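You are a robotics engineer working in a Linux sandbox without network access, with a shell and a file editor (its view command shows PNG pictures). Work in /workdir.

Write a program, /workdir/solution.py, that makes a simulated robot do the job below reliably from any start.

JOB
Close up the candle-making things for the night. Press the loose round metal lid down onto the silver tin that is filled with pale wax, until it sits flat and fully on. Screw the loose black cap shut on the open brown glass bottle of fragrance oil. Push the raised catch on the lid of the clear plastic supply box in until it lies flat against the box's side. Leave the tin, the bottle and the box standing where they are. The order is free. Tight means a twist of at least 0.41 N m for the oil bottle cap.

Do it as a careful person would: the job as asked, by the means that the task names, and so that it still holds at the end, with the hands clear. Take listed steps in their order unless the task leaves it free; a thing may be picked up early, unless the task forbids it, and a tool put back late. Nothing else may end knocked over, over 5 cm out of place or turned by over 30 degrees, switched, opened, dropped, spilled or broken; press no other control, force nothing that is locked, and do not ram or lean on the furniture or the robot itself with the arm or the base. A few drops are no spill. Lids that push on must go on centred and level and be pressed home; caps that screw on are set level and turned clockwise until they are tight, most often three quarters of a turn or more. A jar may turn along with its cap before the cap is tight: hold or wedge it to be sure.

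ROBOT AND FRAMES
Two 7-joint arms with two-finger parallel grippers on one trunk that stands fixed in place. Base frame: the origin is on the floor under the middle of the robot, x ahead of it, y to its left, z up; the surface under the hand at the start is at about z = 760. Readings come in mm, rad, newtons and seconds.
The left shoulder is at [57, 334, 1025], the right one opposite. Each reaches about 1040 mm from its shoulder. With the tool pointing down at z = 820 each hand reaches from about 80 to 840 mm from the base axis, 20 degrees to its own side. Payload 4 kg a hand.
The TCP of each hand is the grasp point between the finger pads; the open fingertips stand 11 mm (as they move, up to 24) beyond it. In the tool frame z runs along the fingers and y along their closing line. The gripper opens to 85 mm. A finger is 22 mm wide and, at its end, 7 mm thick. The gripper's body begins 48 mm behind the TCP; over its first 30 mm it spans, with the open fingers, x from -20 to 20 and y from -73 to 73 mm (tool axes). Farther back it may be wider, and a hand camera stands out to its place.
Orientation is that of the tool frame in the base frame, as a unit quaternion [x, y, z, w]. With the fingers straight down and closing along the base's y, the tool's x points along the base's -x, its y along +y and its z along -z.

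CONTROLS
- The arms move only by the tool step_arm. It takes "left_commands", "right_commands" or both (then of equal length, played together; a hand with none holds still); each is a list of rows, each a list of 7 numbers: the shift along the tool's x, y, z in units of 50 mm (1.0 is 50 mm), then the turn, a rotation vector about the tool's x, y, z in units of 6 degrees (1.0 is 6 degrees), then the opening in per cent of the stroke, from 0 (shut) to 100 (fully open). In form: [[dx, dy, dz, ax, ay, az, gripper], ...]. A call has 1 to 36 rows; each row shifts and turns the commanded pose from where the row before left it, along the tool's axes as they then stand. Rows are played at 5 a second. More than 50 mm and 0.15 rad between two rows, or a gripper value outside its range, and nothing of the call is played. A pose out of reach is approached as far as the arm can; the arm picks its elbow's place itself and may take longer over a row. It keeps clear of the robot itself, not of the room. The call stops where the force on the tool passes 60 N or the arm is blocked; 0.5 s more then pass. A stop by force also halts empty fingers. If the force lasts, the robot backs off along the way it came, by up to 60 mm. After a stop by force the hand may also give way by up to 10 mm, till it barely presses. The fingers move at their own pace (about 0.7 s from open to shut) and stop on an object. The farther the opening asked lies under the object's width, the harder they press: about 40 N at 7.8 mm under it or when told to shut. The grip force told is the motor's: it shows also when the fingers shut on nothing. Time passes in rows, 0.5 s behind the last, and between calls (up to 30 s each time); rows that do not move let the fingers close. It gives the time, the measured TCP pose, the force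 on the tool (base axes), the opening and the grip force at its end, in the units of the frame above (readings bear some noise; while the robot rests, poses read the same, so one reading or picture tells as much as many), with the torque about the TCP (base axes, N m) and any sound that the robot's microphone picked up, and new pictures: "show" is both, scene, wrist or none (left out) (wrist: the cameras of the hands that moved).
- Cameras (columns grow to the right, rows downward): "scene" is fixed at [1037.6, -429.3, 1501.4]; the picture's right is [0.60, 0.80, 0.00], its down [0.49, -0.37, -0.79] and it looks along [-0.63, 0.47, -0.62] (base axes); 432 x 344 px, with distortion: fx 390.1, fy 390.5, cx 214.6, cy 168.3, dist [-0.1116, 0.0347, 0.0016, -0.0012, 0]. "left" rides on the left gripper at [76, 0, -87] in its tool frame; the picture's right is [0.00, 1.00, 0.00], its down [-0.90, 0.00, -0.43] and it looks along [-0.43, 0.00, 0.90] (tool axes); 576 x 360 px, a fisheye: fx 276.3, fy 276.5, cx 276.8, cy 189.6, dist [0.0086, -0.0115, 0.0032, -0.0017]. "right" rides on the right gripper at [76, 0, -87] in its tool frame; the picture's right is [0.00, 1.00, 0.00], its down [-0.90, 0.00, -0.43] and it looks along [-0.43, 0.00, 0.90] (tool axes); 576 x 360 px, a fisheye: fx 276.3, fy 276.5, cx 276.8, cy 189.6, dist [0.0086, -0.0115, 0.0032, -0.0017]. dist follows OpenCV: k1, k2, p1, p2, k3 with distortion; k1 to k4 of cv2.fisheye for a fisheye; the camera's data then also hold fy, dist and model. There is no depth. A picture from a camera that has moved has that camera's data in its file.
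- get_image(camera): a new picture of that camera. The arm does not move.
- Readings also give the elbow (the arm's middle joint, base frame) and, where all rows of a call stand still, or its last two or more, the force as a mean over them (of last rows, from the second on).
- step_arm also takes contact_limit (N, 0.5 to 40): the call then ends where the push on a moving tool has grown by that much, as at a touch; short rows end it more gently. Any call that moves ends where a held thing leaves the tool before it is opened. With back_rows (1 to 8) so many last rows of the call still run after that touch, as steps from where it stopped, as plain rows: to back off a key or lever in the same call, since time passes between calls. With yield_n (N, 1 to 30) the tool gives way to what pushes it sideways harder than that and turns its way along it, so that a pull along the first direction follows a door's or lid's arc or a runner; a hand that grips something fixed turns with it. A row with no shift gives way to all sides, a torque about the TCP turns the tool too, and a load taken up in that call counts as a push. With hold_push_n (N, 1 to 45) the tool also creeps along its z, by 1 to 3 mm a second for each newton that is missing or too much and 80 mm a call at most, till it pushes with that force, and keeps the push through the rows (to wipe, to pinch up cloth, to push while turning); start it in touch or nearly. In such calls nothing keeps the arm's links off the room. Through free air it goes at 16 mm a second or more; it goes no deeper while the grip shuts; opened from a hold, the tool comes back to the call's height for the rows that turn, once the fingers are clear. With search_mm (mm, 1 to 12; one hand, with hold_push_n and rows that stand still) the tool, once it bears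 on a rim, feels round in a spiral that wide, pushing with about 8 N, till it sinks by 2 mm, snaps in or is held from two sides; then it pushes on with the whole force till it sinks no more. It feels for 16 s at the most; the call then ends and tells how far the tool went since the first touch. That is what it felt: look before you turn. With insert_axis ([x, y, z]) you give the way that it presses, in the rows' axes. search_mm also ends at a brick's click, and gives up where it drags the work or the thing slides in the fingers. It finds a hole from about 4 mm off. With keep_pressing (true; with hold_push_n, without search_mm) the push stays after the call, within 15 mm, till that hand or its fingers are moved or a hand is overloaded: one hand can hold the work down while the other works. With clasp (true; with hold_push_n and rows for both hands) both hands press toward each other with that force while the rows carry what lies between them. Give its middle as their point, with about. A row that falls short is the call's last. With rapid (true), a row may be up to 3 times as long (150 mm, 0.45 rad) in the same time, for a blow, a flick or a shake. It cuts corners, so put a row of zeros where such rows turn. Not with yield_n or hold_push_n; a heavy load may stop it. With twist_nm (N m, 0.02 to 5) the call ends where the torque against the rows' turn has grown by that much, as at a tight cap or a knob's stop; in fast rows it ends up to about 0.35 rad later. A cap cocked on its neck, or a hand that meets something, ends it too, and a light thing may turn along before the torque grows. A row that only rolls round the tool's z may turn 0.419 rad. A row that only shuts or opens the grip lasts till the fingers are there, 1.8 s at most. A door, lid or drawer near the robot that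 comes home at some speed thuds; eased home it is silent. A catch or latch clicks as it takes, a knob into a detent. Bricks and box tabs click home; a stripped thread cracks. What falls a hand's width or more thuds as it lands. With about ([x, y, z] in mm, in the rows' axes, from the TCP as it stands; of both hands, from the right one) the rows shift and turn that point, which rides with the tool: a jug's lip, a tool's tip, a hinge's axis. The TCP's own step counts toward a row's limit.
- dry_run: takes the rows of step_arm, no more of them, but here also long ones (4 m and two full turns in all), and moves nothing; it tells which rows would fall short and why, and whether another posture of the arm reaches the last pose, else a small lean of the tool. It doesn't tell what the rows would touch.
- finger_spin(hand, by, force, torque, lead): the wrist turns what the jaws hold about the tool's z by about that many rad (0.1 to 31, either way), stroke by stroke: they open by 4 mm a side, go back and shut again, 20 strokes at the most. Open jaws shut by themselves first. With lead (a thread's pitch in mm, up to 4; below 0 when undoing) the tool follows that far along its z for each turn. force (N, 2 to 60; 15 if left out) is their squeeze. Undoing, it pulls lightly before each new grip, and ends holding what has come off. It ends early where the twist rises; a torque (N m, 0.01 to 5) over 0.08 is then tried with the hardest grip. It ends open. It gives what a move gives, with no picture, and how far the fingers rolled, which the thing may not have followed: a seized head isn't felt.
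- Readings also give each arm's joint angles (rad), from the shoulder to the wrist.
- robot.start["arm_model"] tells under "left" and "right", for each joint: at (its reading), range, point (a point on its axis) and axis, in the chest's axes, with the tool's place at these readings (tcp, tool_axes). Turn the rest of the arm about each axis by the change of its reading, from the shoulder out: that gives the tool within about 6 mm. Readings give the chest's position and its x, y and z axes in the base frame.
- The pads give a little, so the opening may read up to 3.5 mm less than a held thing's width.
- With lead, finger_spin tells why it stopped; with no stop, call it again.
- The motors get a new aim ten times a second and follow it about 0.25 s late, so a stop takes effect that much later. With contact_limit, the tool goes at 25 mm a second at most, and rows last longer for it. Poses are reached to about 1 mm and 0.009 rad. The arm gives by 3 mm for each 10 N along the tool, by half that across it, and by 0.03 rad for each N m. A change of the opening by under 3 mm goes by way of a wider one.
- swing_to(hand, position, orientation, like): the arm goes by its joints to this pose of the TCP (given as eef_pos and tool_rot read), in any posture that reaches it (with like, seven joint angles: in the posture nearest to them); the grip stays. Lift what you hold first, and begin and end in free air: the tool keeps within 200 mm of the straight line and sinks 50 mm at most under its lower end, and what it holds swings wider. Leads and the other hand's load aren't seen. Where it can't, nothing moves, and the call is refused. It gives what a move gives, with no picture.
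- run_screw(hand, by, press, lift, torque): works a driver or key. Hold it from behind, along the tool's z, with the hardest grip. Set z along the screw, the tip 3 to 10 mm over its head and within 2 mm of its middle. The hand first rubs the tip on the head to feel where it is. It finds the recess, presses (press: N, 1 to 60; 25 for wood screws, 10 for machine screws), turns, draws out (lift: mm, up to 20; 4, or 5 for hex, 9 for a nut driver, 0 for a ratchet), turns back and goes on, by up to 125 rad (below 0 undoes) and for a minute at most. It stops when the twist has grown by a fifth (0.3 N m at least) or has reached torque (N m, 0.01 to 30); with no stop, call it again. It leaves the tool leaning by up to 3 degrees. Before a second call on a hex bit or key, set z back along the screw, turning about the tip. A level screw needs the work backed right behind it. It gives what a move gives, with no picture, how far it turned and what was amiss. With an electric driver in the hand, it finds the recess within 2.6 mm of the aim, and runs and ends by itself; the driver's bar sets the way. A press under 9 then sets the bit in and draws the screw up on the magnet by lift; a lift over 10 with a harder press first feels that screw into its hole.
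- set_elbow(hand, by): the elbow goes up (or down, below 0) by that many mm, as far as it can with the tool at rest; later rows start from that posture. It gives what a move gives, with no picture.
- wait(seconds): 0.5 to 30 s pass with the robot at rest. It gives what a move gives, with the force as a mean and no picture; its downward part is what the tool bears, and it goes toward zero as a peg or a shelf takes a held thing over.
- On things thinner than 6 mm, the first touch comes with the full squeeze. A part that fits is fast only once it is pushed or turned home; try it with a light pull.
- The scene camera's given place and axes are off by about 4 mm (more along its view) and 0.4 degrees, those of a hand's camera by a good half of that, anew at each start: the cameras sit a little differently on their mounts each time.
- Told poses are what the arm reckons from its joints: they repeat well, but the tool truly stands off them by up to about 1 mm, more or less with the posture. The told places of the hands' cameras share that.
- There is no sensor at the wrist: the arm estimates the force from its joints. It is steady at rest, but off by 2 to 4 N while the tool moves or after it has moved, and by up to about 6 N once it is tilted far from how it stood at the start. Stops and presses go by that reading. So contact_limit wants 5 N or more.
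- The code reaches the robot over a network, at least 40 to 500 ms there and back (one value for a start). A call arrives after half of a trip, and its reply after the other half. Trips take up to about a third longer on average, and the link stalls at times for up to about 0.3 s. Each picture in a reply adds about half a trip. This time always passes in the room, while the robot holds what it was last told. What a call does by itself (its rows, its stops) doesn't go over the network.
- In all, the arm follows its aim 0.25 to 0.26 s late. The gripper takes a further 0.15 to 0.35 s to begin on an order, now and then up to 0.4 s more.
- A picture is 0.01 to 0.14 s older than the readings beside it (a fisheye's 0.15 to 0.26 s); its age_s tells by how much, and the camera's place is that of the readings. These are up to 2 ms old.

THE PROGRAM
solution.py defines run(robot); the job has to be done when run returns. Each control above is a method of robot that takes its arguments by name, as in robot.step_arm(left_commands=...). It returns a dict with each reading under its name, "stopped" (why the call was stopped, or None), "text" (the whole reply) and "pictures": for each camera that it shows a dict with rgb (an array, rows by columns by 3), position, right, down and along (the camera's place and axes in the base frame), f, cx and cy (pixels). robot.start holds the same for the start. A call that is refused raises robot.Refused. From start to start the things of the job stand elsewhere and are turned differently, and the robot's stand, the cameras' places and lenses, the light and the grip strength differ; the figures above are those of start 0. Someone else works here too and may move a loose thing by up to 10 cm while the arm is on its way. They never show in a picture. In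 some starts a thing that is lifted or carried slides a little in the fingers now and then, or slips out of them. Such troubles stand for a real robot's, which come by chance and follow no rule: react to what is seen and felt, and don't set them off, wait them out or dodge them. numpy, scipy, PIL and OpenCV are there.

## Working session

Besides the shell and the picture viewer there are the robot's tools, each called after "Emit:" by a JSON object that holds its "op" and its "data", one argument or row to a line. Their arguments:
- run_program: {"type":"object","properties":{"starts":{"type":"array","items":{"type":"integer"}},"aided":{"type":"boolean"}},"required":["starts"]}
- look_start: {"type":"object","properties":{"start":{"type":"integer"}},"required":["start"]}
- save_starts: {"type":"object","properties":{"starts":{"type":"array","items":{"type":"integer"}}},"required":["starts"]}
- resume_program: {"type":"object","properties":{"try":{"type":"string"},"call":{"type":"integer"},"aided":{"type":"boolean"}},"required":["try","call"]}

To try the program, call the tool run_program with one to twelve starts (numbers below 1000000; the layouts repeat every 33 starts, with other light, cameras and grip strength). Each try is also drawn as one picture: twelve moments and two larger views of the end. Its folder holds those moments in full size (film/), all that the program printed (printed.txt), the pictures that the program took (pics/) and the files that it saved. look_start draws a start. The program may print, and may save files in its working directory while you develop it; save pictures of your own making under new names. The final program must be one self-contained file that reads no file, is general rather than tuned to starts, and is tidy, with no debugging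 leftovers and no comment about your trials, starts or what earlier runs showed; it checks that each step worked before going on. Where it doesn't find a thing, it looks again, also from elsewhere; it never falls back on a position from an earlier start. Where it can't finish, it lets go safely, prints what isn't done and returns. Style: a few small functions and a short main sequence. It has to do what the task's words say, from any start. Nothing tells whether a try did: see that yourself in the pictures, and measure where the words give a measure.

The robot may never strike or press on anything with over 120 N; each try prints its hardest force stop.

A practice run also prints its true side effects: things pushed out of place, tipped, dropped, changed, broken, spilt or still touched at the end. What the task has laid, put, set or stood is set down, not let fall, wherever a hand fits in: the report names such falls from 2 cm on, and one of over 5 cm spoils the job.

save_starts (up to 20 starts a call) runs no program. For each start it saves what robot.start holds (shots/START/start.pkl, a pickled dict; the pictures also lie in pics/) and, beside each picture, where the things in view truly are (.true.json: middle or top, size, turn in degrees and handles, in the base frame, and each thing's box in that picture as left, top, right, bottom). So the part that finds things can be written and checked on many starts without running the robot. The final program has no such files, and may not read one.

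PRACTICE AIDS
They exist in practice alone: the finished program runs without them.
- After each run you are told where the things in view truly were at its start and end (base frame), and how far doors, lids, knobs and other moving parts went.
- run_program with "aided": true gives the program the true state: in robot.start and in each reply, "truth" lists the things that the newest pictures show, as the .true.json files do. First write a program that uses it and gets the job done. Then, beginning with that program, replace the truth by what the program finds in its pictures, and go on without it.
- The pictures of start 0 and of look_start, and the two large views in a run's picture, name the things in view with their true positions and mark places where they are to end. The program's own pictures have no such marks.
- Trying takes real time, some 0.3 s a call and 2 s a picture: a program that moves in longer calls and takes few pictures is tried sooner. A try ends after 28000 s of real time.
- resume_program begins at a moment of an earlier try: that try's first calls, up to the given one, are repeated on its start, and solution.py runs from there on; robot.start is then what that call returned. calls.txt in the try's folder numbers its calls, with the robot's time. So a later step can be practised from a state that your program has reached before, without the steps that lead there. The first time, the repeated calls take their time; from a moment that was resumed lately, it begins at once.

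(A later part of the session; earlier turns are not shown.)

```bash
cd /workdir; ls; ls dev; cat dev/a_head.py dev/b_motion.py
```

```text
dev
pics
runs
shots
solution.py
start0
a_head.py
b_motion.py
c_truth.py
d_tasks.py
e1.py
e2.py
e3.py
e4.py
e5.py
k1.py
lib.py
mont.py
mont2.py
plan_test.py
scene0.png
scene1.png
scene2.png
show.py
v.png
wr.png
z_debug.py
"""Close up the candle-making things: lid on the tin, cap on the bottle, catch in."""
from collections import namedtuple

import cv2
import numpy as np
from scipy import ndimage, optimize, signal, spatial
from scipy.spatial.transform import Rotation

# Lengths are in mm, angles in degrees, forces in N and twists in N m.
Round = namedtuple("Round", "name radius height")
LID = Round("tin lid", 35.5, 12.0)
TIN = Round("tin", 32.0, 44.0)
CAP = Round("bottle cap", 15.0, 12.0)
BOTTLE = Round("oil bottle", 20.0, 80.0)
BOX = "supply box"
BOX_LENGTH, BOX_DEPTH, BOX_HEIGHT = 200.0, 130.0, 75.0
HINGE_HEIGHT = 52.0          # of the catch's hinge over the table

TABLE = 760.0
SAFE = TABLE + 100.0         # fingertips and what they carry travel at this height
UP = np.array([0.0, 0.0, 1.0])
CAMERA = np.array([76.0, 0.0, -87.0])    # in the tool frame
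WRIST = np.array([0.0, 0.0, -309.5])
OPEN = 85.0
UPRIGHT_POSTURE = [0.1, 0.6, -0.4, 1.3, 0.4, 0.8, -0.4]
LEVEL_POSTURE = [0.0, 1.2, -0.5, 1.8, 0.3, -1.2, 0.3]


class Trouble(Exception):
    """A step did not work out; it may be tried again."""


# ---------------------------------------------------------------- geometry

def level(heading):
    return np.array([np.cos(np.radians(heading)), np.sin(np.radians(heading)), 0.0])


def at(xy, z):
    return np.array([xy[0], xy[1], z], float)


def attitude(heading, lean):
    """Fingers down but leaning toward the heading, closing level, the camera on top."""
    return Rotation.from_euler("ZYX", [heading, -lean, 180.0], degrees=True)


def finger_length(opening):
    """How far the fingertips stand beyond the TCP."""
    return np.interp(opening, [0, 30, 50, 70, 85], [23.5, 23.2, 20.8, 16.0, 10.5])


def tip_pose(point, rot, corner):
    """The pose that puts the front (+1) or lower (-1) corner of the shut fingers on a point."""
    return point - rot.apply([11.0 * corner, 0.0, finger_length(0)]), rot


def grasp_pose(foot, width, heading, lean):
    """The pose that grips a low disc, the fingers' lower corners just over its foot."""
    rot = attitude(heading, lean)
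    tips = foot + 4.0 * level(heading) + (1.5 + 11.0 * np.sin(np.radians(lean))) * UP
    return tips - rot.apply([0.0, 0.0, finger_length(width)]), rot


def hand_points(pose, opening):
    """Points on the outside of the fingers, the hand, its cameras and the wrist."""
    tip, half = finger_length(opening), opening / 2
    body = 63.0 + 0.12 * opening
    sections = np.array([(-350, 45, 45), (-140, 42, 42), (-95, 36, 45), (-78, 22, body),
                         (-48, 20, body), (tip - 37, 13, half + 22), (tip, 11, half + 7)])
    turn = np.linspace(0, 2 * np.pi, 28, endpoint=False)
    ring = np.sign([np.cos(turn), np.sin(turn)]) * np.abs([np.cos(turn), np.sin(turn)]) ** 0.6
    points = [np.c_[ring[0] * np.interp(z, *sections.T[[0, 1]]),
                    ring[1] * np.interp(z, *sections.T[[0, 2]]), np.full(len(turn), z)]
              for z in np.arange(tip, -350, -10)]
    cube = np.mgrid[-1:2, -1:2, -1:2].reshape(3, -1).T
    points += [CAMERA + cube * 15.0, [55.0, 0.0, -160.0] + cube * [20.0, 45.0, 15.0]]
    return pose[0] + pose[1].apply(np.vstack(points))


def solid_points(thing, place):
    """Points that fill a thing that stands on the table."""
    if thing == BOX:
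        deep, wide, z = np.mgrid[-18:BOX_DEPTH:8, -BOX_LENGTH / 2:BOX_LENGTH / 2 + 1:8,
                                 BOX_HEIGHT:0:-8].reshape(3, -1, 1)
        keep = ((deep >= -4) | (np.abs(wide) < 22))[:, 0]
        points = deep * level(place[2]) + wide * level(place[2] + 90) + z * UP
        return at(place, TABLE) + points[keep]
    r = thing.radius + 3.0
    points = np.mgrid[-r:r:5, -r:r:5, thing.height + 5:0:-8].reshape(3, -1).T
    return at(place, TABLE) + points[np.hypot(*points.T[:2]) <= r]


def obstacles(places, but=(), also=()):
    clouds = [solid_points(thing, place) for thing, place in places.items() if thing not in but]
    return spatial.cKDTree(np.vstack([np.zeros((1, 3)), *clouds, *also]))


def pose_cost(arm, pose, opening, around):
    """Small for a pose well within reach, clear of things and facing away from the shoulder."""
    pos, rot = pose
    reach = np.linalg.norm(pos + rot.apply(WRIST) - arm.shoulder)
    if not 330 < reach < 712:
        return np.inf
    gap = around.query(hand_points(pose, opening), distance_upper_bound=30)[0].min()
    askew = rot.apply([0, 1, 0]) @ level(arm.bearing(pos))
    return max(0, 22 - gap) ** 2 / 10 + max(0, reach - 670) / 10 + 4 * askew ** 2


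def best_heading(arm, xy, poses_for, opening, around):
    """The cost and the heading at which the arm takes the poses most easily."""
    costs = [(max(pose_cost(arm, pose, opening, around) for pose in poses_for(heading)), heading)
             for heading in arm.bearing(xy) + np.arange(-80, 81, 8)]
    return min(costs)


def cheapest(options, what):
    """Of the tuples (cost, ...), what follows the lowest cost."""
    cost, *choice = min(options, key=lambda option: option[0])
    if cost > 45:
        raise Trouble(f"no clear way to reach the {what}")
    return choice


# ---------------------------------------------------------------- arms

class Arm:
    """One arm. Every move starts from the measured pose."""

    def __init__(self, robot, side):
        self.robot, self.side, self.reply = robot, side, robot.start
        self.outward = 1 if side == "left" else -1
        self.shoulder = np.array([57.0, 334.0 * self.outward, 1025.0])
        self.asked_opening = OPEN
        self.lies_level = False

    def read(self, name):
        return np.array(self.reply[f"{self.side}_{name}"], float)

    @property
    def pos(self):
        return self.read("eef_pos")

    @property
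    def rot(self):
        return Rotation.from_quat(self.read("tool_rot"))

    def bearing(self, xy):
        return np.degrees(np.arctan2(xy[1] - self.shoulder[1], xy[0] - self.shoulder[0]))

    def follow(self, poses, **options):
        """Play one row for each pose; tell whether the call was stopped."""
        rows, pos, rot = [], self.pos, self.rot
        for next_pos, next_rot in poses:
            shift = rot.inv().apply(next_pos - pos) / 50
            turn = (rot.inv() * next_rot).as_rotvec(degrees=True) / 6
            rows.append([*shift.tolist(), *turn.tolist(), 100 * self.asked_opening / OPEN])
            pos, rot = next_pos, next_rot
        for first in range(0, len(rows), 36):
            commands = {f"{self.side}_commands": rows[first:first + 36]}
            self.reply = self.robot.step_arm(**commands, **options)
            if self.reply["stopped"]:
                return True
        return False

    def line(self, pos, rot, step):
        turn = (self.rot.inv() * rot).as_rotvec()
        count = 1 + int(max(np.linalg.norm(pos - self.pos) / step, np.linalg.norm(turn) / 0.12))
        return [(self.pos + part * (pos - self.pos), self.rot * Rotation.from_rotvec(part * turn))
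                for part in np.arange(1, count + 1) / count]

    def move(self, pos, rot=None, step=30.0, within=2.0):
        """Go through free air to a pose, and correct what is left over."""
        rot = self.rot if rot is None else rot
        for _ in range(4):
            poses = self.line(pos, rot, step)
            if self.follow(poses + poses[-1:]):
                raise Trouble(f"the {self.side} hand was stopped: {self.reply['stopped']}")
            miss = np.linalg.norm(self.pos - pos)
            askew = np.degrees((self.rot.inv() * rot).magnitude())
            if miss < within and askew < 1:
                return
        if miss > 3 or askew > 2:
            raise Trouble(f"the {self.side} hand fell {miss:.0f} mm short")

    def shift(self, vector, step=10.0):
        """Shift the commanded pose; against something, the arm's give turns this into a push."""
        self.follow(self.line(self.pos + vector, self.rot, step))

    def feel(self, vector, force=6.0, step=4.0):
        """Shift until the push has grown by the force; tell whether it did."""
        return self.follow(self.line(self.pos + vector, self.rot, step), contact_limit=force)

    def grip(self, opening):
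        self.asked_opening = opening
        self.follow([(self.pos, self.rot)] * 2)
        return float(self.read("opening"))

    def rise(self):
        """Go straight up until the fingertips are over everything."""
        lowest = hand_points((self.pos, self.rot), self.asked_opening)[:, 2].min()
        if lowest < SAFE - 3:
            self.move(self.pos + (SAFE - lowest) * UP, step=20.0, within=5.0)

    def go_over(self, pose):
        """Travel over everything to a pose, or to straight above it if it lies lower."""
        self.rise()
        lowest = hand_points(pose, self.asked_opening)[:, 2].min()
        self.move(pose[0] + max(0.0, SAFE - lowest) * UP, pose[1])

    def swing(self, pose, posture):
        self.reply = self.robot.swing_to(hand=self.side, position=pose[0].tolist(),
                                         orientation=pose[1].as_quat().tolist(), like=posture)
        self.lies_level = posture is LEVEL_POSTURE

    def lookout(self, x=520.0, y=190.0):
        return np.array([x, y * self.outward, 1030.0]), attitude(0, 25)

    def park(self):
        """Draw back high up to the arm's own side."""
        pose = self.lookout(480.0, 330.0)
        self.rise()
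        if self.lies_level:
            self.move(at(self.pos, 1000.0))
            self.swing(pose, UPRIGHT_POSTURE)
        else:
            self.move(at(self.pos, max(self.pos[2], 950.0)), within=5.0)
            self.move(*pose, step=40.0, within=5.0)

    def look(self):
        return self.robot.get_image(camera=self.side)["pictures"][self.side]
```

```bash
cd /workdir; cat dev/c_truth.py dev/d_tasks.py dev/z_debug.py; cat dev/show.py
```

```text
NAMES={LID:'tin lid',TIN:'lavender tin candle',CAP:'oil bottle cap',BOTTLE:'fragrance oil bottle',BOX:'supply box catch'}
def true_place(thing,z=False):
    t=TRUTH[NAMES[thing]]
    if thing==BOX: return np.array([*t['pivot'][:2],np.degrees(np.arctan2(t['axis'][1],t['axis'][0]))-90])
    return np.array(t['centre'][:3 if z else 2])
def survey(arms,things):
    for a in arms: a.move(*a.lookout())
    for a in arms: TAG[0]='survey'; a.look()
    return {t:true_place(t) for t in things}
def view_pose(xy,rot,ahead=0.):
    forward=np.cross(UP,rot.apply([0,1,0]))
    return at(xy,TABLE)-ahead*forward-rot.apply(CAMERA),rot
def inspect(arm,thing,place,rot,ahead=0.):
    arm.go_over(view_pose(place,rot,ahead)); TAG[0]='inspect '+NAMES[thing]+(' held' if arm.asked_opening==0 else '')
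    p=arm.look(); return true_place(thing),p
def held_foot(arm,thing,picture):
    return true_place(thing,True)-6*UP
def catch_is_flat(arm,place):
    inspect(arm,BOX,place,attitude(place[2],20))
    return TRUTH[NAMES[BOX]]['now']<3
# ---------------------------------------------------------------- setting a cover on its vessel

def jaw_for(cover):
    return min(OPEN, 2 * cover.radius + 20)


def grasp_plan(arm, cover, thing, places, lean):
    """The cost and heading for holding the cover where it lies, or on its vessel."""
    foot = at(places[thing], TABLE if thing == cover else TABLE + thing.height - 8)
    return best_heading(arm, foot, lambda h: [grasp_pose(foot, 2 * cover.radius, h, lean)],
                        jaw_for(cover), obstacles(places, but=(cover, thing)))


def choose_carrier(arms, cover, vessel, places):
    options = [(max(grasp_plan(arm, cover, thing, places, lean)[0] for thing in (cover, vessel))
                + lean / 5, arm, lean) for arm in arms for lean in (20, 26, 32, 38)]
    return cheapest(options, cover.name)


def home_in(arm, cover, thing, places, lean, ahead=0.0):
    """Look at a thing from close above until it stands where it was last seen."""
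    for _ in range(4):
        heading, = cheapest([grasp_plan(arm, cover, thing, places, lean)], thing.name)
        before = places[thing]
        places[thing], picture = inspect(arm, thing, before, attitude(heading, lean), ahead)
        if np.linalg.norm(places[thing] - before) < 8:
            return heading, picture
    raise Trouble(f"the {thing.name} is not where it seemed to be")


def pick_up(arm, cover, places, lean):
    arm.grip(OPEN)
    heading, _ = home_in(arm, cover, cover, places, lean)
    pose = grasp_pose(at(places[cover], TABLE), 2 * cover.radius, heading, lean)
    arm.grip(jaw_for(cover))
    arm.go_over(pose)
    if arm.feel(pose[0] + 3 * UP - arm.pos, 8.0, 5.0):
        raise Trouble(f"the fingers met something on the way down to the {cover.name}")
    arm.move(*pose, within=0.7)
    if abs(arm.grip(0.0) - 2 * cover.radius) > 3:
        raise Trouble(f"the fingers missed the {cover.name}")
    arm.rise()


def set_on(arm, cover, vessel, places, lean):
    """Line the held cover up with its vessel, both seen in one picture, and lower it on."""
    _, picture = home_in(arm, cover, vessel, places, lean, ahead=vessel.radius + 3 if cover==LID else 0)
    rim = at(places[vessel], TABLE + vessel.height)
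    on_rim = arm.pos + rim - held_foot(arm, cover, picture)
    rot = arm.rot
    arm.move(at(on_rim, arm.pos[2]), rot)
    arm.move(on_rim + 5 * UP, rot, step=15.0, within=0.4)
    LOG('above',arm,on_rim)
    hit=arm.feel(-22 * UP, 6.0, 1.5)
    LOG(f'sunk {on_rim[2]-arm.pos[2]:.1f} {hit}',arm,on_rim)
    return on_rim[2]-arm.pos[2]


def let_go(arm, cover):
    arm.grip(jaw_for(cover))
    arm.rise()


# ---------------------------------------------------------------- the tin

def press_lid(arm, places, lean):
    middle = at(places[TIN], TABLE + TIN.height + 4)
    heading, = cheapest([best_heading(arm, middle, lambda h: [tip_pose(middle, attitude(h, lean), -1)],
                                      0.0, obstacles(places, but=(LID, TIN)))], TIN.name)
    arm.grip(0.0)
    heights = []
    for spot in [0 * UP] + [22 * level(heading + turn) for turn in (0, 180, 90, 270)]:
        pos, rot = tip_pose(middle + spot, attitude(heading, lean), -1)
        if not heights:
            arm.go_over((pos, rot))
        arm.move(pos + 14 * UP, rot)
        arm.feel(-60 * UP, 28.0, 3.0)
        heights.append(arm.pos[2] - pos[2])
        arm.shift(12 * UP)
    print('heights',np.round(heights,1))
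    arm.rise()
    arm.grip(OPEN)
    inspect(arm, LID, places[TIN], attitude(heading, lean))


def close_tin(arms, places):
    arm, lean = choose_carrier(arms, LID, TIN, places)
    print('lid by',arm.side,lean)
    other(arms, arm).park()
    pick_up(arm, LID, places, lean)
    set_on(arm, LID, TIN, places, lean)
    let_go(arm, LID)
    TAG[0]='lid laid'; arm.look()
    del places[LID]
    press_lid(arm, places, lean)
    arm.park()


def other(arms, arm):
    return arms[1] if arm is arms[0] else arms[0]


# ---------------------------------------------------------------- the bottle

def hold_pose(xy, heading, back=0.0):
    """The nearly level hand whose fingertips take the bottle's body."""
    rot = attitude(heading, 78)
    return at(xy, TABLE + 33) - rot.apply([0, 0, 8.0 + back]), rot


def turn_pose(xy, heading, lean):
    return grasp_pose(at(xy, TABLE + BOTTLE.height - 10), 2 * CAP.radius, heading, lean)


def choose_holder(arms, places):
    xy, around, options = places[BOTTLE], obstacles(places, but=(BOTTLE, CAP)), []
    for holder in arms:
        cost, heading = best_heading(holder, xy, lambda h: [hold_pose(xy, h), hold_pose(xy, h, 40)], 62.0, around)
        turner = other(arms, holder)
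        middle = turner.bearing(xy)
        crowded = max(0, 40 - holder.outward * (middle - heading)) / 3
        for lean in (10, 16, 22, 28, 34, 40):
            effort = max(pose_cost(turner, turn_pose(xy, middle + turn, lean), 44.0, around) for turn in (-30, 30))
            options.append((cost + effort + crowded + lean / 5, holder, heading, lean))
    return cheapest(options, BOTTLE.name)


def hold_bottle(holder, xy, heading):
    pos, rot = hold_pose(xy, heading, 40)
    holder.grip(62.0)
    holder.swing((at(pos - 60 * level(heading), 1000.0), rot), LEVEL_POSTURE)
    holder.go_over((pos, rot))
    TAG[0]='holder'; holder.look()
    if holder.feel(pos - holder.pos, 10.0, 5.0) or holder.feel(hold_pose(xy, heading)[0] - holder.pos, 10.0, 5.0):
        raise Trouble("the holding hand met something")
    holder.move(*hold_pose(xy, heading), within=1.0)
    if abs(holder.grip(0.0) - 2 * BOTTLE.radius) > 4:
        raise Trouble("the fingers missed the bottle")


def screw_tight(turner, xy, lean):
    middle = turner.bearing(xy)
    turner.grip(44.0)
    turner.go_over(turn_pose(xy, middle + 30, lean))
    pose = turn_pose(xy, middle + 30, lean)
    turner.feel(pose[0] - turner.pos, 8.0, 4.0)
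    twists, rest, turned = [], None, 0
    for stroke in range(14):
        turner.move(*turn_pose(xy, middle + 30, lean), within=0.8)
        w=turner.grip(0.0)
        turner.shift(-6 * UP)
        heading = middle + 30
        log=[]
        while heading > middle - 29:
            step = 5 if twists and twists[-1] > 0.18 else 10
            turn_about(turner, xy, -step)
            heading -= step; turned += step
            twists.append(turner.read("torque")[2] - (rest or 0)); log.append(twists[-1])
            if len(twists) > 3 and min(twists[-3:]) > 0.45 and np.mean(twists[-3:]) > 0.55:
                break
        else:
            if rest is None:
                rest = np.mean(twists)
            log.append(0)
        LOG(f'stroke {turned} w {w} {turner.read("grasp_force")} rest {rest:.2f} {np.round(log,2).tolist()}',turner,None,quiet=log[-1]==0)
        turner.shift(6 * UP)
        turner.grip(44.0)
        if log[-1]!=0: return
        turn_about(turner, xy, middle + 30 - heading)
    raise Trouble("the cap did not get tight")


def turn_about(arm, xy, angle):
    """Turn the hand about the upright axis through xy."""
    axis, count = at(xy, 0.0), int(np.ceil(abs(angle) / 5.0 - 0.01))
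    turns = [Rotation.from_euler("z", angle * k / count, degrees=True) for k in range(1, count + 1)]
    arm.follow([(axis + turn.apply(arm.pos - axis), turn * arm.rot) for turn in turns])


def close_bottle(arms, places):
    arm, lean = choose_carrier(arms, CAP, BOTTLE, places)
    print('cap by',arm.side,lean)
    pick_up(arm, CAP, places, lean)
    set_on(arm, CAP, BOTTLE, places, lean)
    let_go(arm, CAP)
    del places[CAP]
    places[BOTTLE],_=inspect(arm,BOTTLE,places[BOTTLE],arm.rot)
    arm.park()
    holder, heading, lean = choose_holder(arms, places)
    print('hold by',holder.side,heading,lean)
    turner = other(arms, holder)
    hold_bottle(holder, places[BOTTLE], heading)
    turner.grip(OPEN)
    places[BOTTLE],_=inspect(turner,BOTTLE,places[BOTTLE],attitude(turner.bearing(places[BOTTLE]),lean))
    screw_tight(turner, places[BOTTLE], lean)
    turner.park()
    holder.grip(62.0)
    holder.move(*hold_pose(places[BOTTLE], heading, 40), step=10.0)
    holder.park()


# ---------------------------------------------------------------- the box

def push_catch(arms, places):
    pusher = min(arms, key=lambda arm: np.linalg.norm(places[BOX][:2] - arm.shoulder[:2]))
    holder = other(arms, pusher)
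    pusher.grip(OPEN)
    places[BOX], _ = inspect(pusher, BOX, places[BOX], attitude(places[BOX][2], 20))
    hinge, heading = at(places[BOX], TABLE + HINGE_HEIGHT), places[BOX][2]
    inward = level(heading)
    push = tip_pose(hinge - 12 * inward - 11 * UP, attitude(heading, 12), +1)
    spot = at(hinge + 75 * inward + 60 * holder.outward * level(heading + 90), TABLE + BOX_HEIGHT)
    around = obstacles(places, but=(BOX,), also=[hand_points((push[0] + [0,0,z], push[1]), 0.0) for z in (0, 30, 60)])
    options = []
    for lean in (20, 30, 40, 50, 58):
        cost, h = best_heading(holder, spot, lambda h: [tip_pose(spot, attitude(h, lean), -1)], 0.0, around)
        options.append((cost + lean / 10, h, lean))
    h, lean = cheapest(options, BOX)
    print('box held',h,lean,min(options)[0])
    press = tip_pose(spot, attitude(h, lean), -1)
    pusher.grip(0.0); holder.grip(0.0)
    pusher.go_over(push)
    holder.go_over(press)
    if not holder.feel(-40 * UP, 6.0, 3.0):
        raise Trouble("no box under the holding hand")
    LOG(f'box top {holder.pos[2]-press[0][2]:.1f}',holder,None,True)
    holder.shift(-16 * UP, 4.0)
    pusher.feel(push[0] - pusher.pos, 10.0)
    pusher.feel(14 * inward, 10.0, 2.0)
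    LOG('pushed',pusher,push[0])
    pusher.shift(-15 * inward)
    holder.shift(30 * UP)
    holder.park()
    pusher.rise(); pusher.grip(OPEN)
    print('flat',catch_is_flat(pusher, places[BOX]))
    pusher.park()


def run(robot):
    arms = [Arm(robot, "left"), Arm(robot, "right")]
    for arm in arms:
        arm.swing(arm.lookout(), UPRIGHT_POSTURE)
    places = survey(arms, (LID, TIN, CAP, BOTTLE, BOX))
    for job in (close_tin, close_bottle, push_catch):
        try:
            job(arms, places)
        except Trouble as e:
            print('TROUBLE',e); return


import pickle as _pk
TRUTH={}; TAG=['']; _PICS=[]; _SPY=[None]
def _brief(names=('tin lid','lavender tin candle','oil bottle cap','fragrance oil bottle','supply box catch'),only=None):
    out=[]
    for n in names:
        t=TRUTH.get(n)
        if t and (only is None or n in only): out.append(f"{n.split()[-1]} {[int(v) for v in t.get('pivot',t['centre'])]}"+(f" a{t['now']}" if 'now' in t else f" y{t['yaw']:.0f} t{t['tilt']}"))
    return '; '.join(out)
class Spy:
    def __init__(s,r): s.r=r; s.start=r.start; s.Refused=r.Refused; s.last=r.start; s.aided='truth' in r.start; s.note(r.start); s.n=0
    def note(s,r):
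        s.seen=[t['name'] for t in r.get('truth') or []]
        for t in r.get('truth') or []: TRUTH[t['name']]=t
        for l in r['text'].split('\n'):
            if not l.startswith(('time:','left_','right_','chest','left joints','right joints','truth','pictures')) and 'changed by as much' not in l and l.strip(): print(f"   >> [{getattr(s,'n',0)}]",l[:220])
    def __getattr__(s,k):
        def f(**kw):
            r=getattr(s.r,k)(**kw); s.n+=1; s.note(r)
            if k=='get_image':
                c=kw['camera']; p=dict(r['pictures'][c]); p.update(cam=c,tag=TAG[0],truth=dict(TRUTH),seen=s.seen,n=s.n)
                if c!='scene': p.update(tcp=s.last[c+'_eef_pos'],rot=s.last[c+'_tool_rot'],opening=s.last[c+'_opening'])
                p['rgb']=cv2.imencode('.png',p['rgb'])[1]; _PICS.append(p); TAG[0]=''
            elif k!='dry_run': s.last=r
            return r
        return f
def LOG(msg,arm=None,ref=None,quiet=False):
    spy=_SPY[0]; t=''
    if spy.aided and not quiet and arm is not None: TAG[0]='log'; arm.look(); t=_brief(only=spy.seen)
    print(f'[{spy.n}]',msg,'' if ref is None else np.round(arm.pos-ref,1),t)
_run=run
def run(robot):
    _SPY[0]=Spy(robot)
    try: _run(_SPY[0])
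    finally:
        if _SPY[0].aided:
            for c in ('left','right','scene'): TAG[0]='end'; _SPY[0].get_image(camera=c)
            print('END',_brief(),'t',_SPY[0].last['time'])
        _pk.dump(_PICS,open('pics.pkl','wb'))
import pickle,sys,numpy as np,cv2,glob
def tile(ims,n):
    H=max(i.shape[0] for i in ims);W=max(i.shape[1] for i in ims)
    ims=[cv2.copyMakeBorder(i,0,H-i.shape[0],0,W-i.shape[1],0) for i in ims]
    while len(ims)%n: ims.append(np.zeros_like(ims[0]))
    return np.vstack([np.hstack(ims[i:i+n]) for i in range(0,len(ims),n)])
if __name__=='__main__':
    d=glob.glob(f'runs/{sys.argv[1]}_*')[0]
    fs=sorted(glob.glob(d+'/pics/*.png'))
    fs=[f for f in fs if '/000_' not in f]
    if len(sys.argv)>2: fs=[fs[int(i)] for i in sys.argv[2].split(',')]
    ims=[]
    for k,f in enumerate(fs):
        im=cv2.imread(f); cv2.putText(im,f.split('/')[-1],(5,20),0,0.6,(0,0,255),2); ims.append(im)
    cv2.imwrite('dev/v.png',tile(ims,min(3,len(ims))))
```

Emit:
{"op": "run_program", "data": {
  "starts": [0],
  "aided": true
}}

```text
start 0: the program ran to its end; ended at 156 s after 100 calls; force stops 0; side effects: scent bottle is still touched; picture: runs/011_start0/film.png
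truly, at the start (base frame, mm): lavender tin candle middle [673.0, 145.0, 782.0], turned 113.0 degrees; fragrance oil bottle middle [741.0, -8.0, 800.0], turned 19.0 degrees; supply box catch middle [598.0, -220.0, 813.0], turned to 80.0 degrees (shut 0.0, open 80.0); dye bottle middle [638.0, -272.0, 805.0], turned -176.0 degrees; dye bottle cap middle [639.0, -289.0, 805.0], turned -176.0 degrees; supply box lid middle [669.0, -220.0, 829.0], turned to -0.0 degrees (shut 0.0, open 115.0); dye bottle cap middle [637.0, -217.0, 805.0], turned -178.0 degrees; dye bottle middle [637.0, -200.0, 805.0], turned -178.0 degrees; long tealight wick middle [672.0, -260.0, 810.0], turned -90.0 degrees; dye bottle middle [629.0, -277.0, 774.0], turned 3.0 degrees; dye bottle cap middle [630.0, -294.0, 774.0], turned 3.0 degrees; dye bottle cap middle [627.0, -233.0, 774.0], turned -178.0 degrees; long tealight wick middle [638.0, -148.0, 810.0], turned -90.0 degrees; dye bottle middle [627.0, -216.0, 774.0], turned -178.0 degrees; lift-out tray middle [670.0, -220.0, 804.0], turned -90.0 degrees; dye bottle cap middle [682.0, -198.0, 805.0], turned 12.0 degrees
truly, at the end (base frame, mm): lavender tin candle middle [688.0, 141.0, 782.0], turned 113.0 degrees; fragrance oil bottle middle [746.0, 3.0, 801.0], turned 18.0 degrees; supply box catch middle [598.0, -220.0, 813.0], turned to 80.0 degrees (shut 0.0, open 80.0); oil bottle cap middle [747.0, 5.0, 841.0], turned -87.0 degrees; tin lid middle [688.0, 141.0, 800.0], turned -96.0 degrees; tabbed wick middle [786.0, 146.0, 790.0], turned -90.0 degrees; long tealight wick middle [638.0, -148.0, 810.0], turned -90.0 degrees; beeswax lump middle [675.0, -151.0, 774.0], turned -90.0 degrees; dye bottle middle [679.0, -181.0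, 805.0], turned 12.0 degrees; dye bottle middle [637.0, -155.0, 774.0], turned 172.0 degrees; dye bottle middle [709.0, -199.0, 805.0], turned 0.0 degrees; tabbed wick middle [822.0, 171.0, 790.0], turned -90.0 degrees; dye bottle cap middle [682.0, -198.0, 805.0], turned 12.0 degrees; dye bottle cap middle [634.0, -172.0, 774.0], turned 172.0 degrees; wick centring bar middle [875.0, 140.0, 761.0], turned -85.0 degrees; dye bottle middle [637.0, -200.0, 805.0], turned -178.0 degrees
truly, parts that move: supply box catch turns from 0 (shut) to 80 (open) degrees: 80 at the start, 80 to 80 on the way, 80 at the end; supply box lid turns from 0 (shut) to 115 (open) degrees: -0 at the start, -0 to -0 on the way, -0 at the end
   >> [5] taken
   >> [6] taken
lid by left 20
   >> [11] taken
   >> [20] taken
   >> [26] taken
[26] above [-0.1  1.   4.9] lid [673, 146, 815] y-93 t1; candle [673, 145, 782] y113 t0; cap [580, 30, 766] y-90 t0; bottle [741, -8, 800] y19 t0; catch [606, -220, 812] a80.0
   >> [28] taken
[28] sunk -0.2 True [-0.1  1.   0.2] lid [673, 146, 810] y-93 t0; candle [673, 145, 782] y113 t0; cap [580, 30, 766] y-90 t0; bottle [741, -8, 800] y19 t0; catch [606, -220, 812] a80.0
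   >> [31] taken
   >> [36] heard: snap
heights [-0.9 -0.1 -0.8 -0.7 -0.9]
   >> [53] taken
cap by left 20
   >> [58] taken
   >> [70] taken
   >> [76] taken
[76] above [ 0.2 -0.1  5.4] lid [688, 141, 800] y-96 t0; candle [688, 141, 782] y113 t0; cap [741, -8, 851] y-86 t0; bottle [741, -8, 800] y19 t0; catch [606, -220, 812] a80.0
   >> [78] taken
[78] sunk 6.0 True [ 0.1 -0.3 -6. ] lid [688, 141, 800] y-96 t0; candle [688, 141, 782] y113 t0; cap [741, -8, 840] y-86 t0; bottle [741, -8, 800] y19 t0; catch [606, -220, 812] a80.0
   >> [82] taken
hold by left -18.56505117707799 22
   >> [88] taken
TROUBLE the right hand fell 6 mm short
   >> [98] taken
   >> [99] taken
   >> [100] taken
END lid [688, 141, 800] y-96 t0; candle [688, 141, 782] y113 t0; cap [747, 5, 841] y-87 t3; bottle [746, 3, 801] y18 t3; catch [606, -220, 812] a80.0 t 155.7
```

View /workdir/runs/011_start0/film.png

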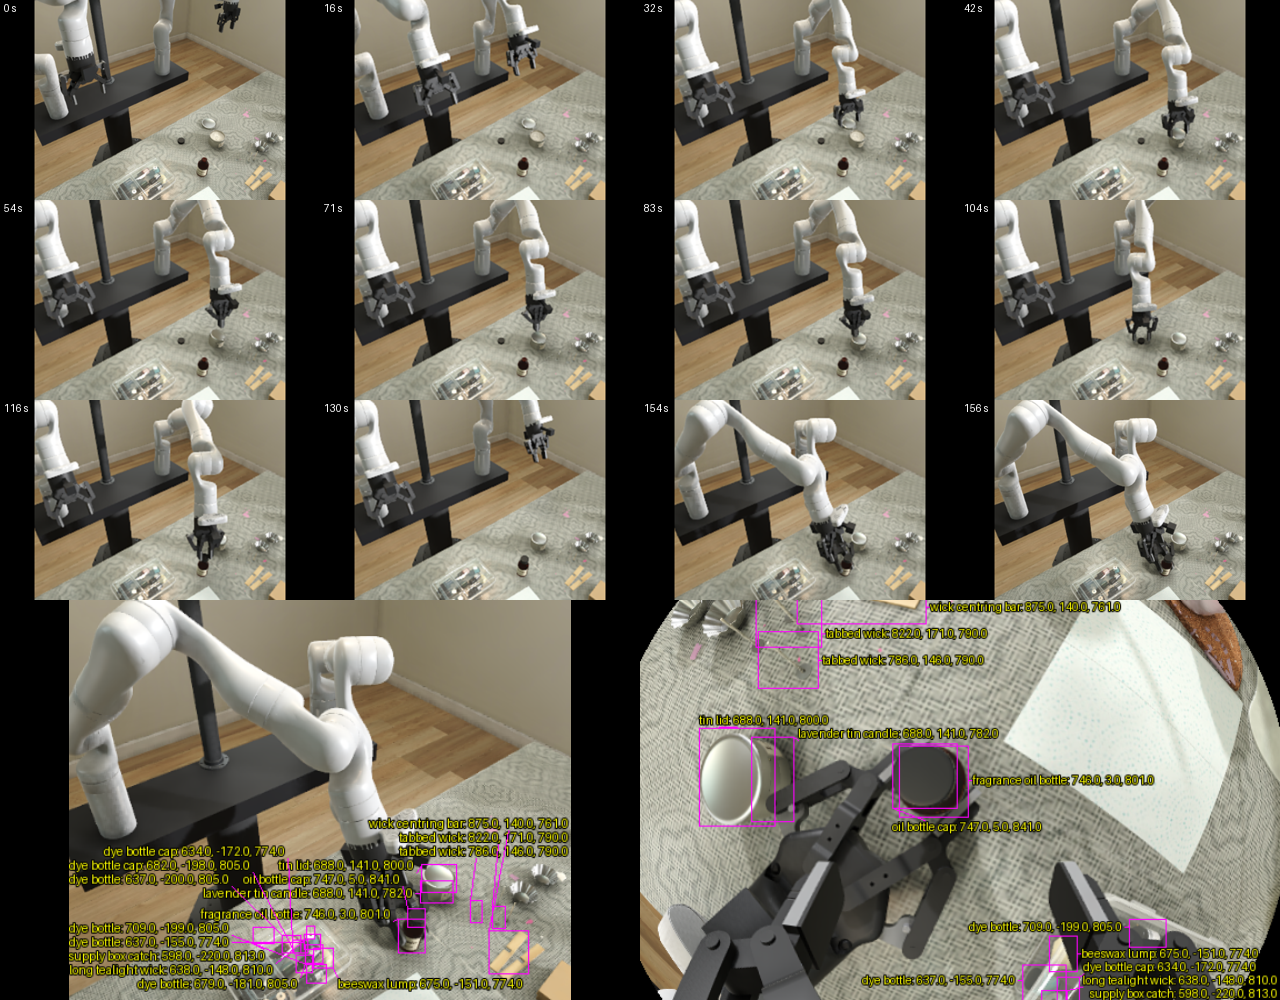

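```bash
cd /workdir; python3 dev/show.py 011; cat runs/011_start0/calls.txt | cut -c1-200 | tail -70
```

```text
31 49.8 s get_image
32 52.3 s step_arm
33 53.3 s step_arm
34 54.3 s step_arm
35 55.5 s step_arm
36 58.9 s step_arm
37 59.9 s step_arm
38 60.9 s step_arm
39 64.6 s step_arm
40 65.6 s step_arm
41 66.8 s step_arm
42 70.2 s step_arm
43 71.2 s step_arm
44 72.4 s step_arm
45 75.8 s step_arm
46 76.8 s step_arm
47 78.0 s step_arm
48 81.5 s step_arm
49 82.6 s step_arm
50 84.0 s step_arm
51 86.0 s step_arm
52 87.2 s step_arm
53 87.3 s get_image
54 88.8 s step_arm
55 91.1 s step_arm
56 92.4 s step_arm
57 95.4 s step_arm
58 95.5 s get_image
59 97.2 s step_arm
60 98.2 s step_arm
61 99.4 s step_arm
62 103.8 s step_arm
63 104.8 s step_arm
64 105.8 s step_arm
65 106.9 s step_arm
66 107.9 s step_arm
67 109.5 s step_arm
68 111.3 s step_arm
69 113.1 s step_arm
70 113.2 s get_image
71 114.5 s step_arm
72 115.5 s step_arm
73 116.5 s step_arm
74 117.5 s step_arm
75 118.5 s step_arm
76 118.7 s get_image
77 122.0 s step_arm
78 122.1 s get_image
79 123.6 s step_arm
80 124.8 s step_arm
81 126.0 s step_arm
82 126.1 s get_image
83 127.6 s step_arm
84 130.4 s step_arm
85 131.9 s step_arm
86 137.7 s swing_to
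87 139.5 s step_arm
88 139.6 s get_image
89 143.2 s step_arm
90 145.4 s step_arm
91 146.4 s step_arm
92 148.1 s step_arm
93 149.1 s step_arm
94 152.7 s step_arm
95 153.7 s step_arm
96 154.7 s step_arm
97 155.7 s step_arm
98 155.8 s get_image
99 156.0 s get_image
100 156.2 s get_image
```

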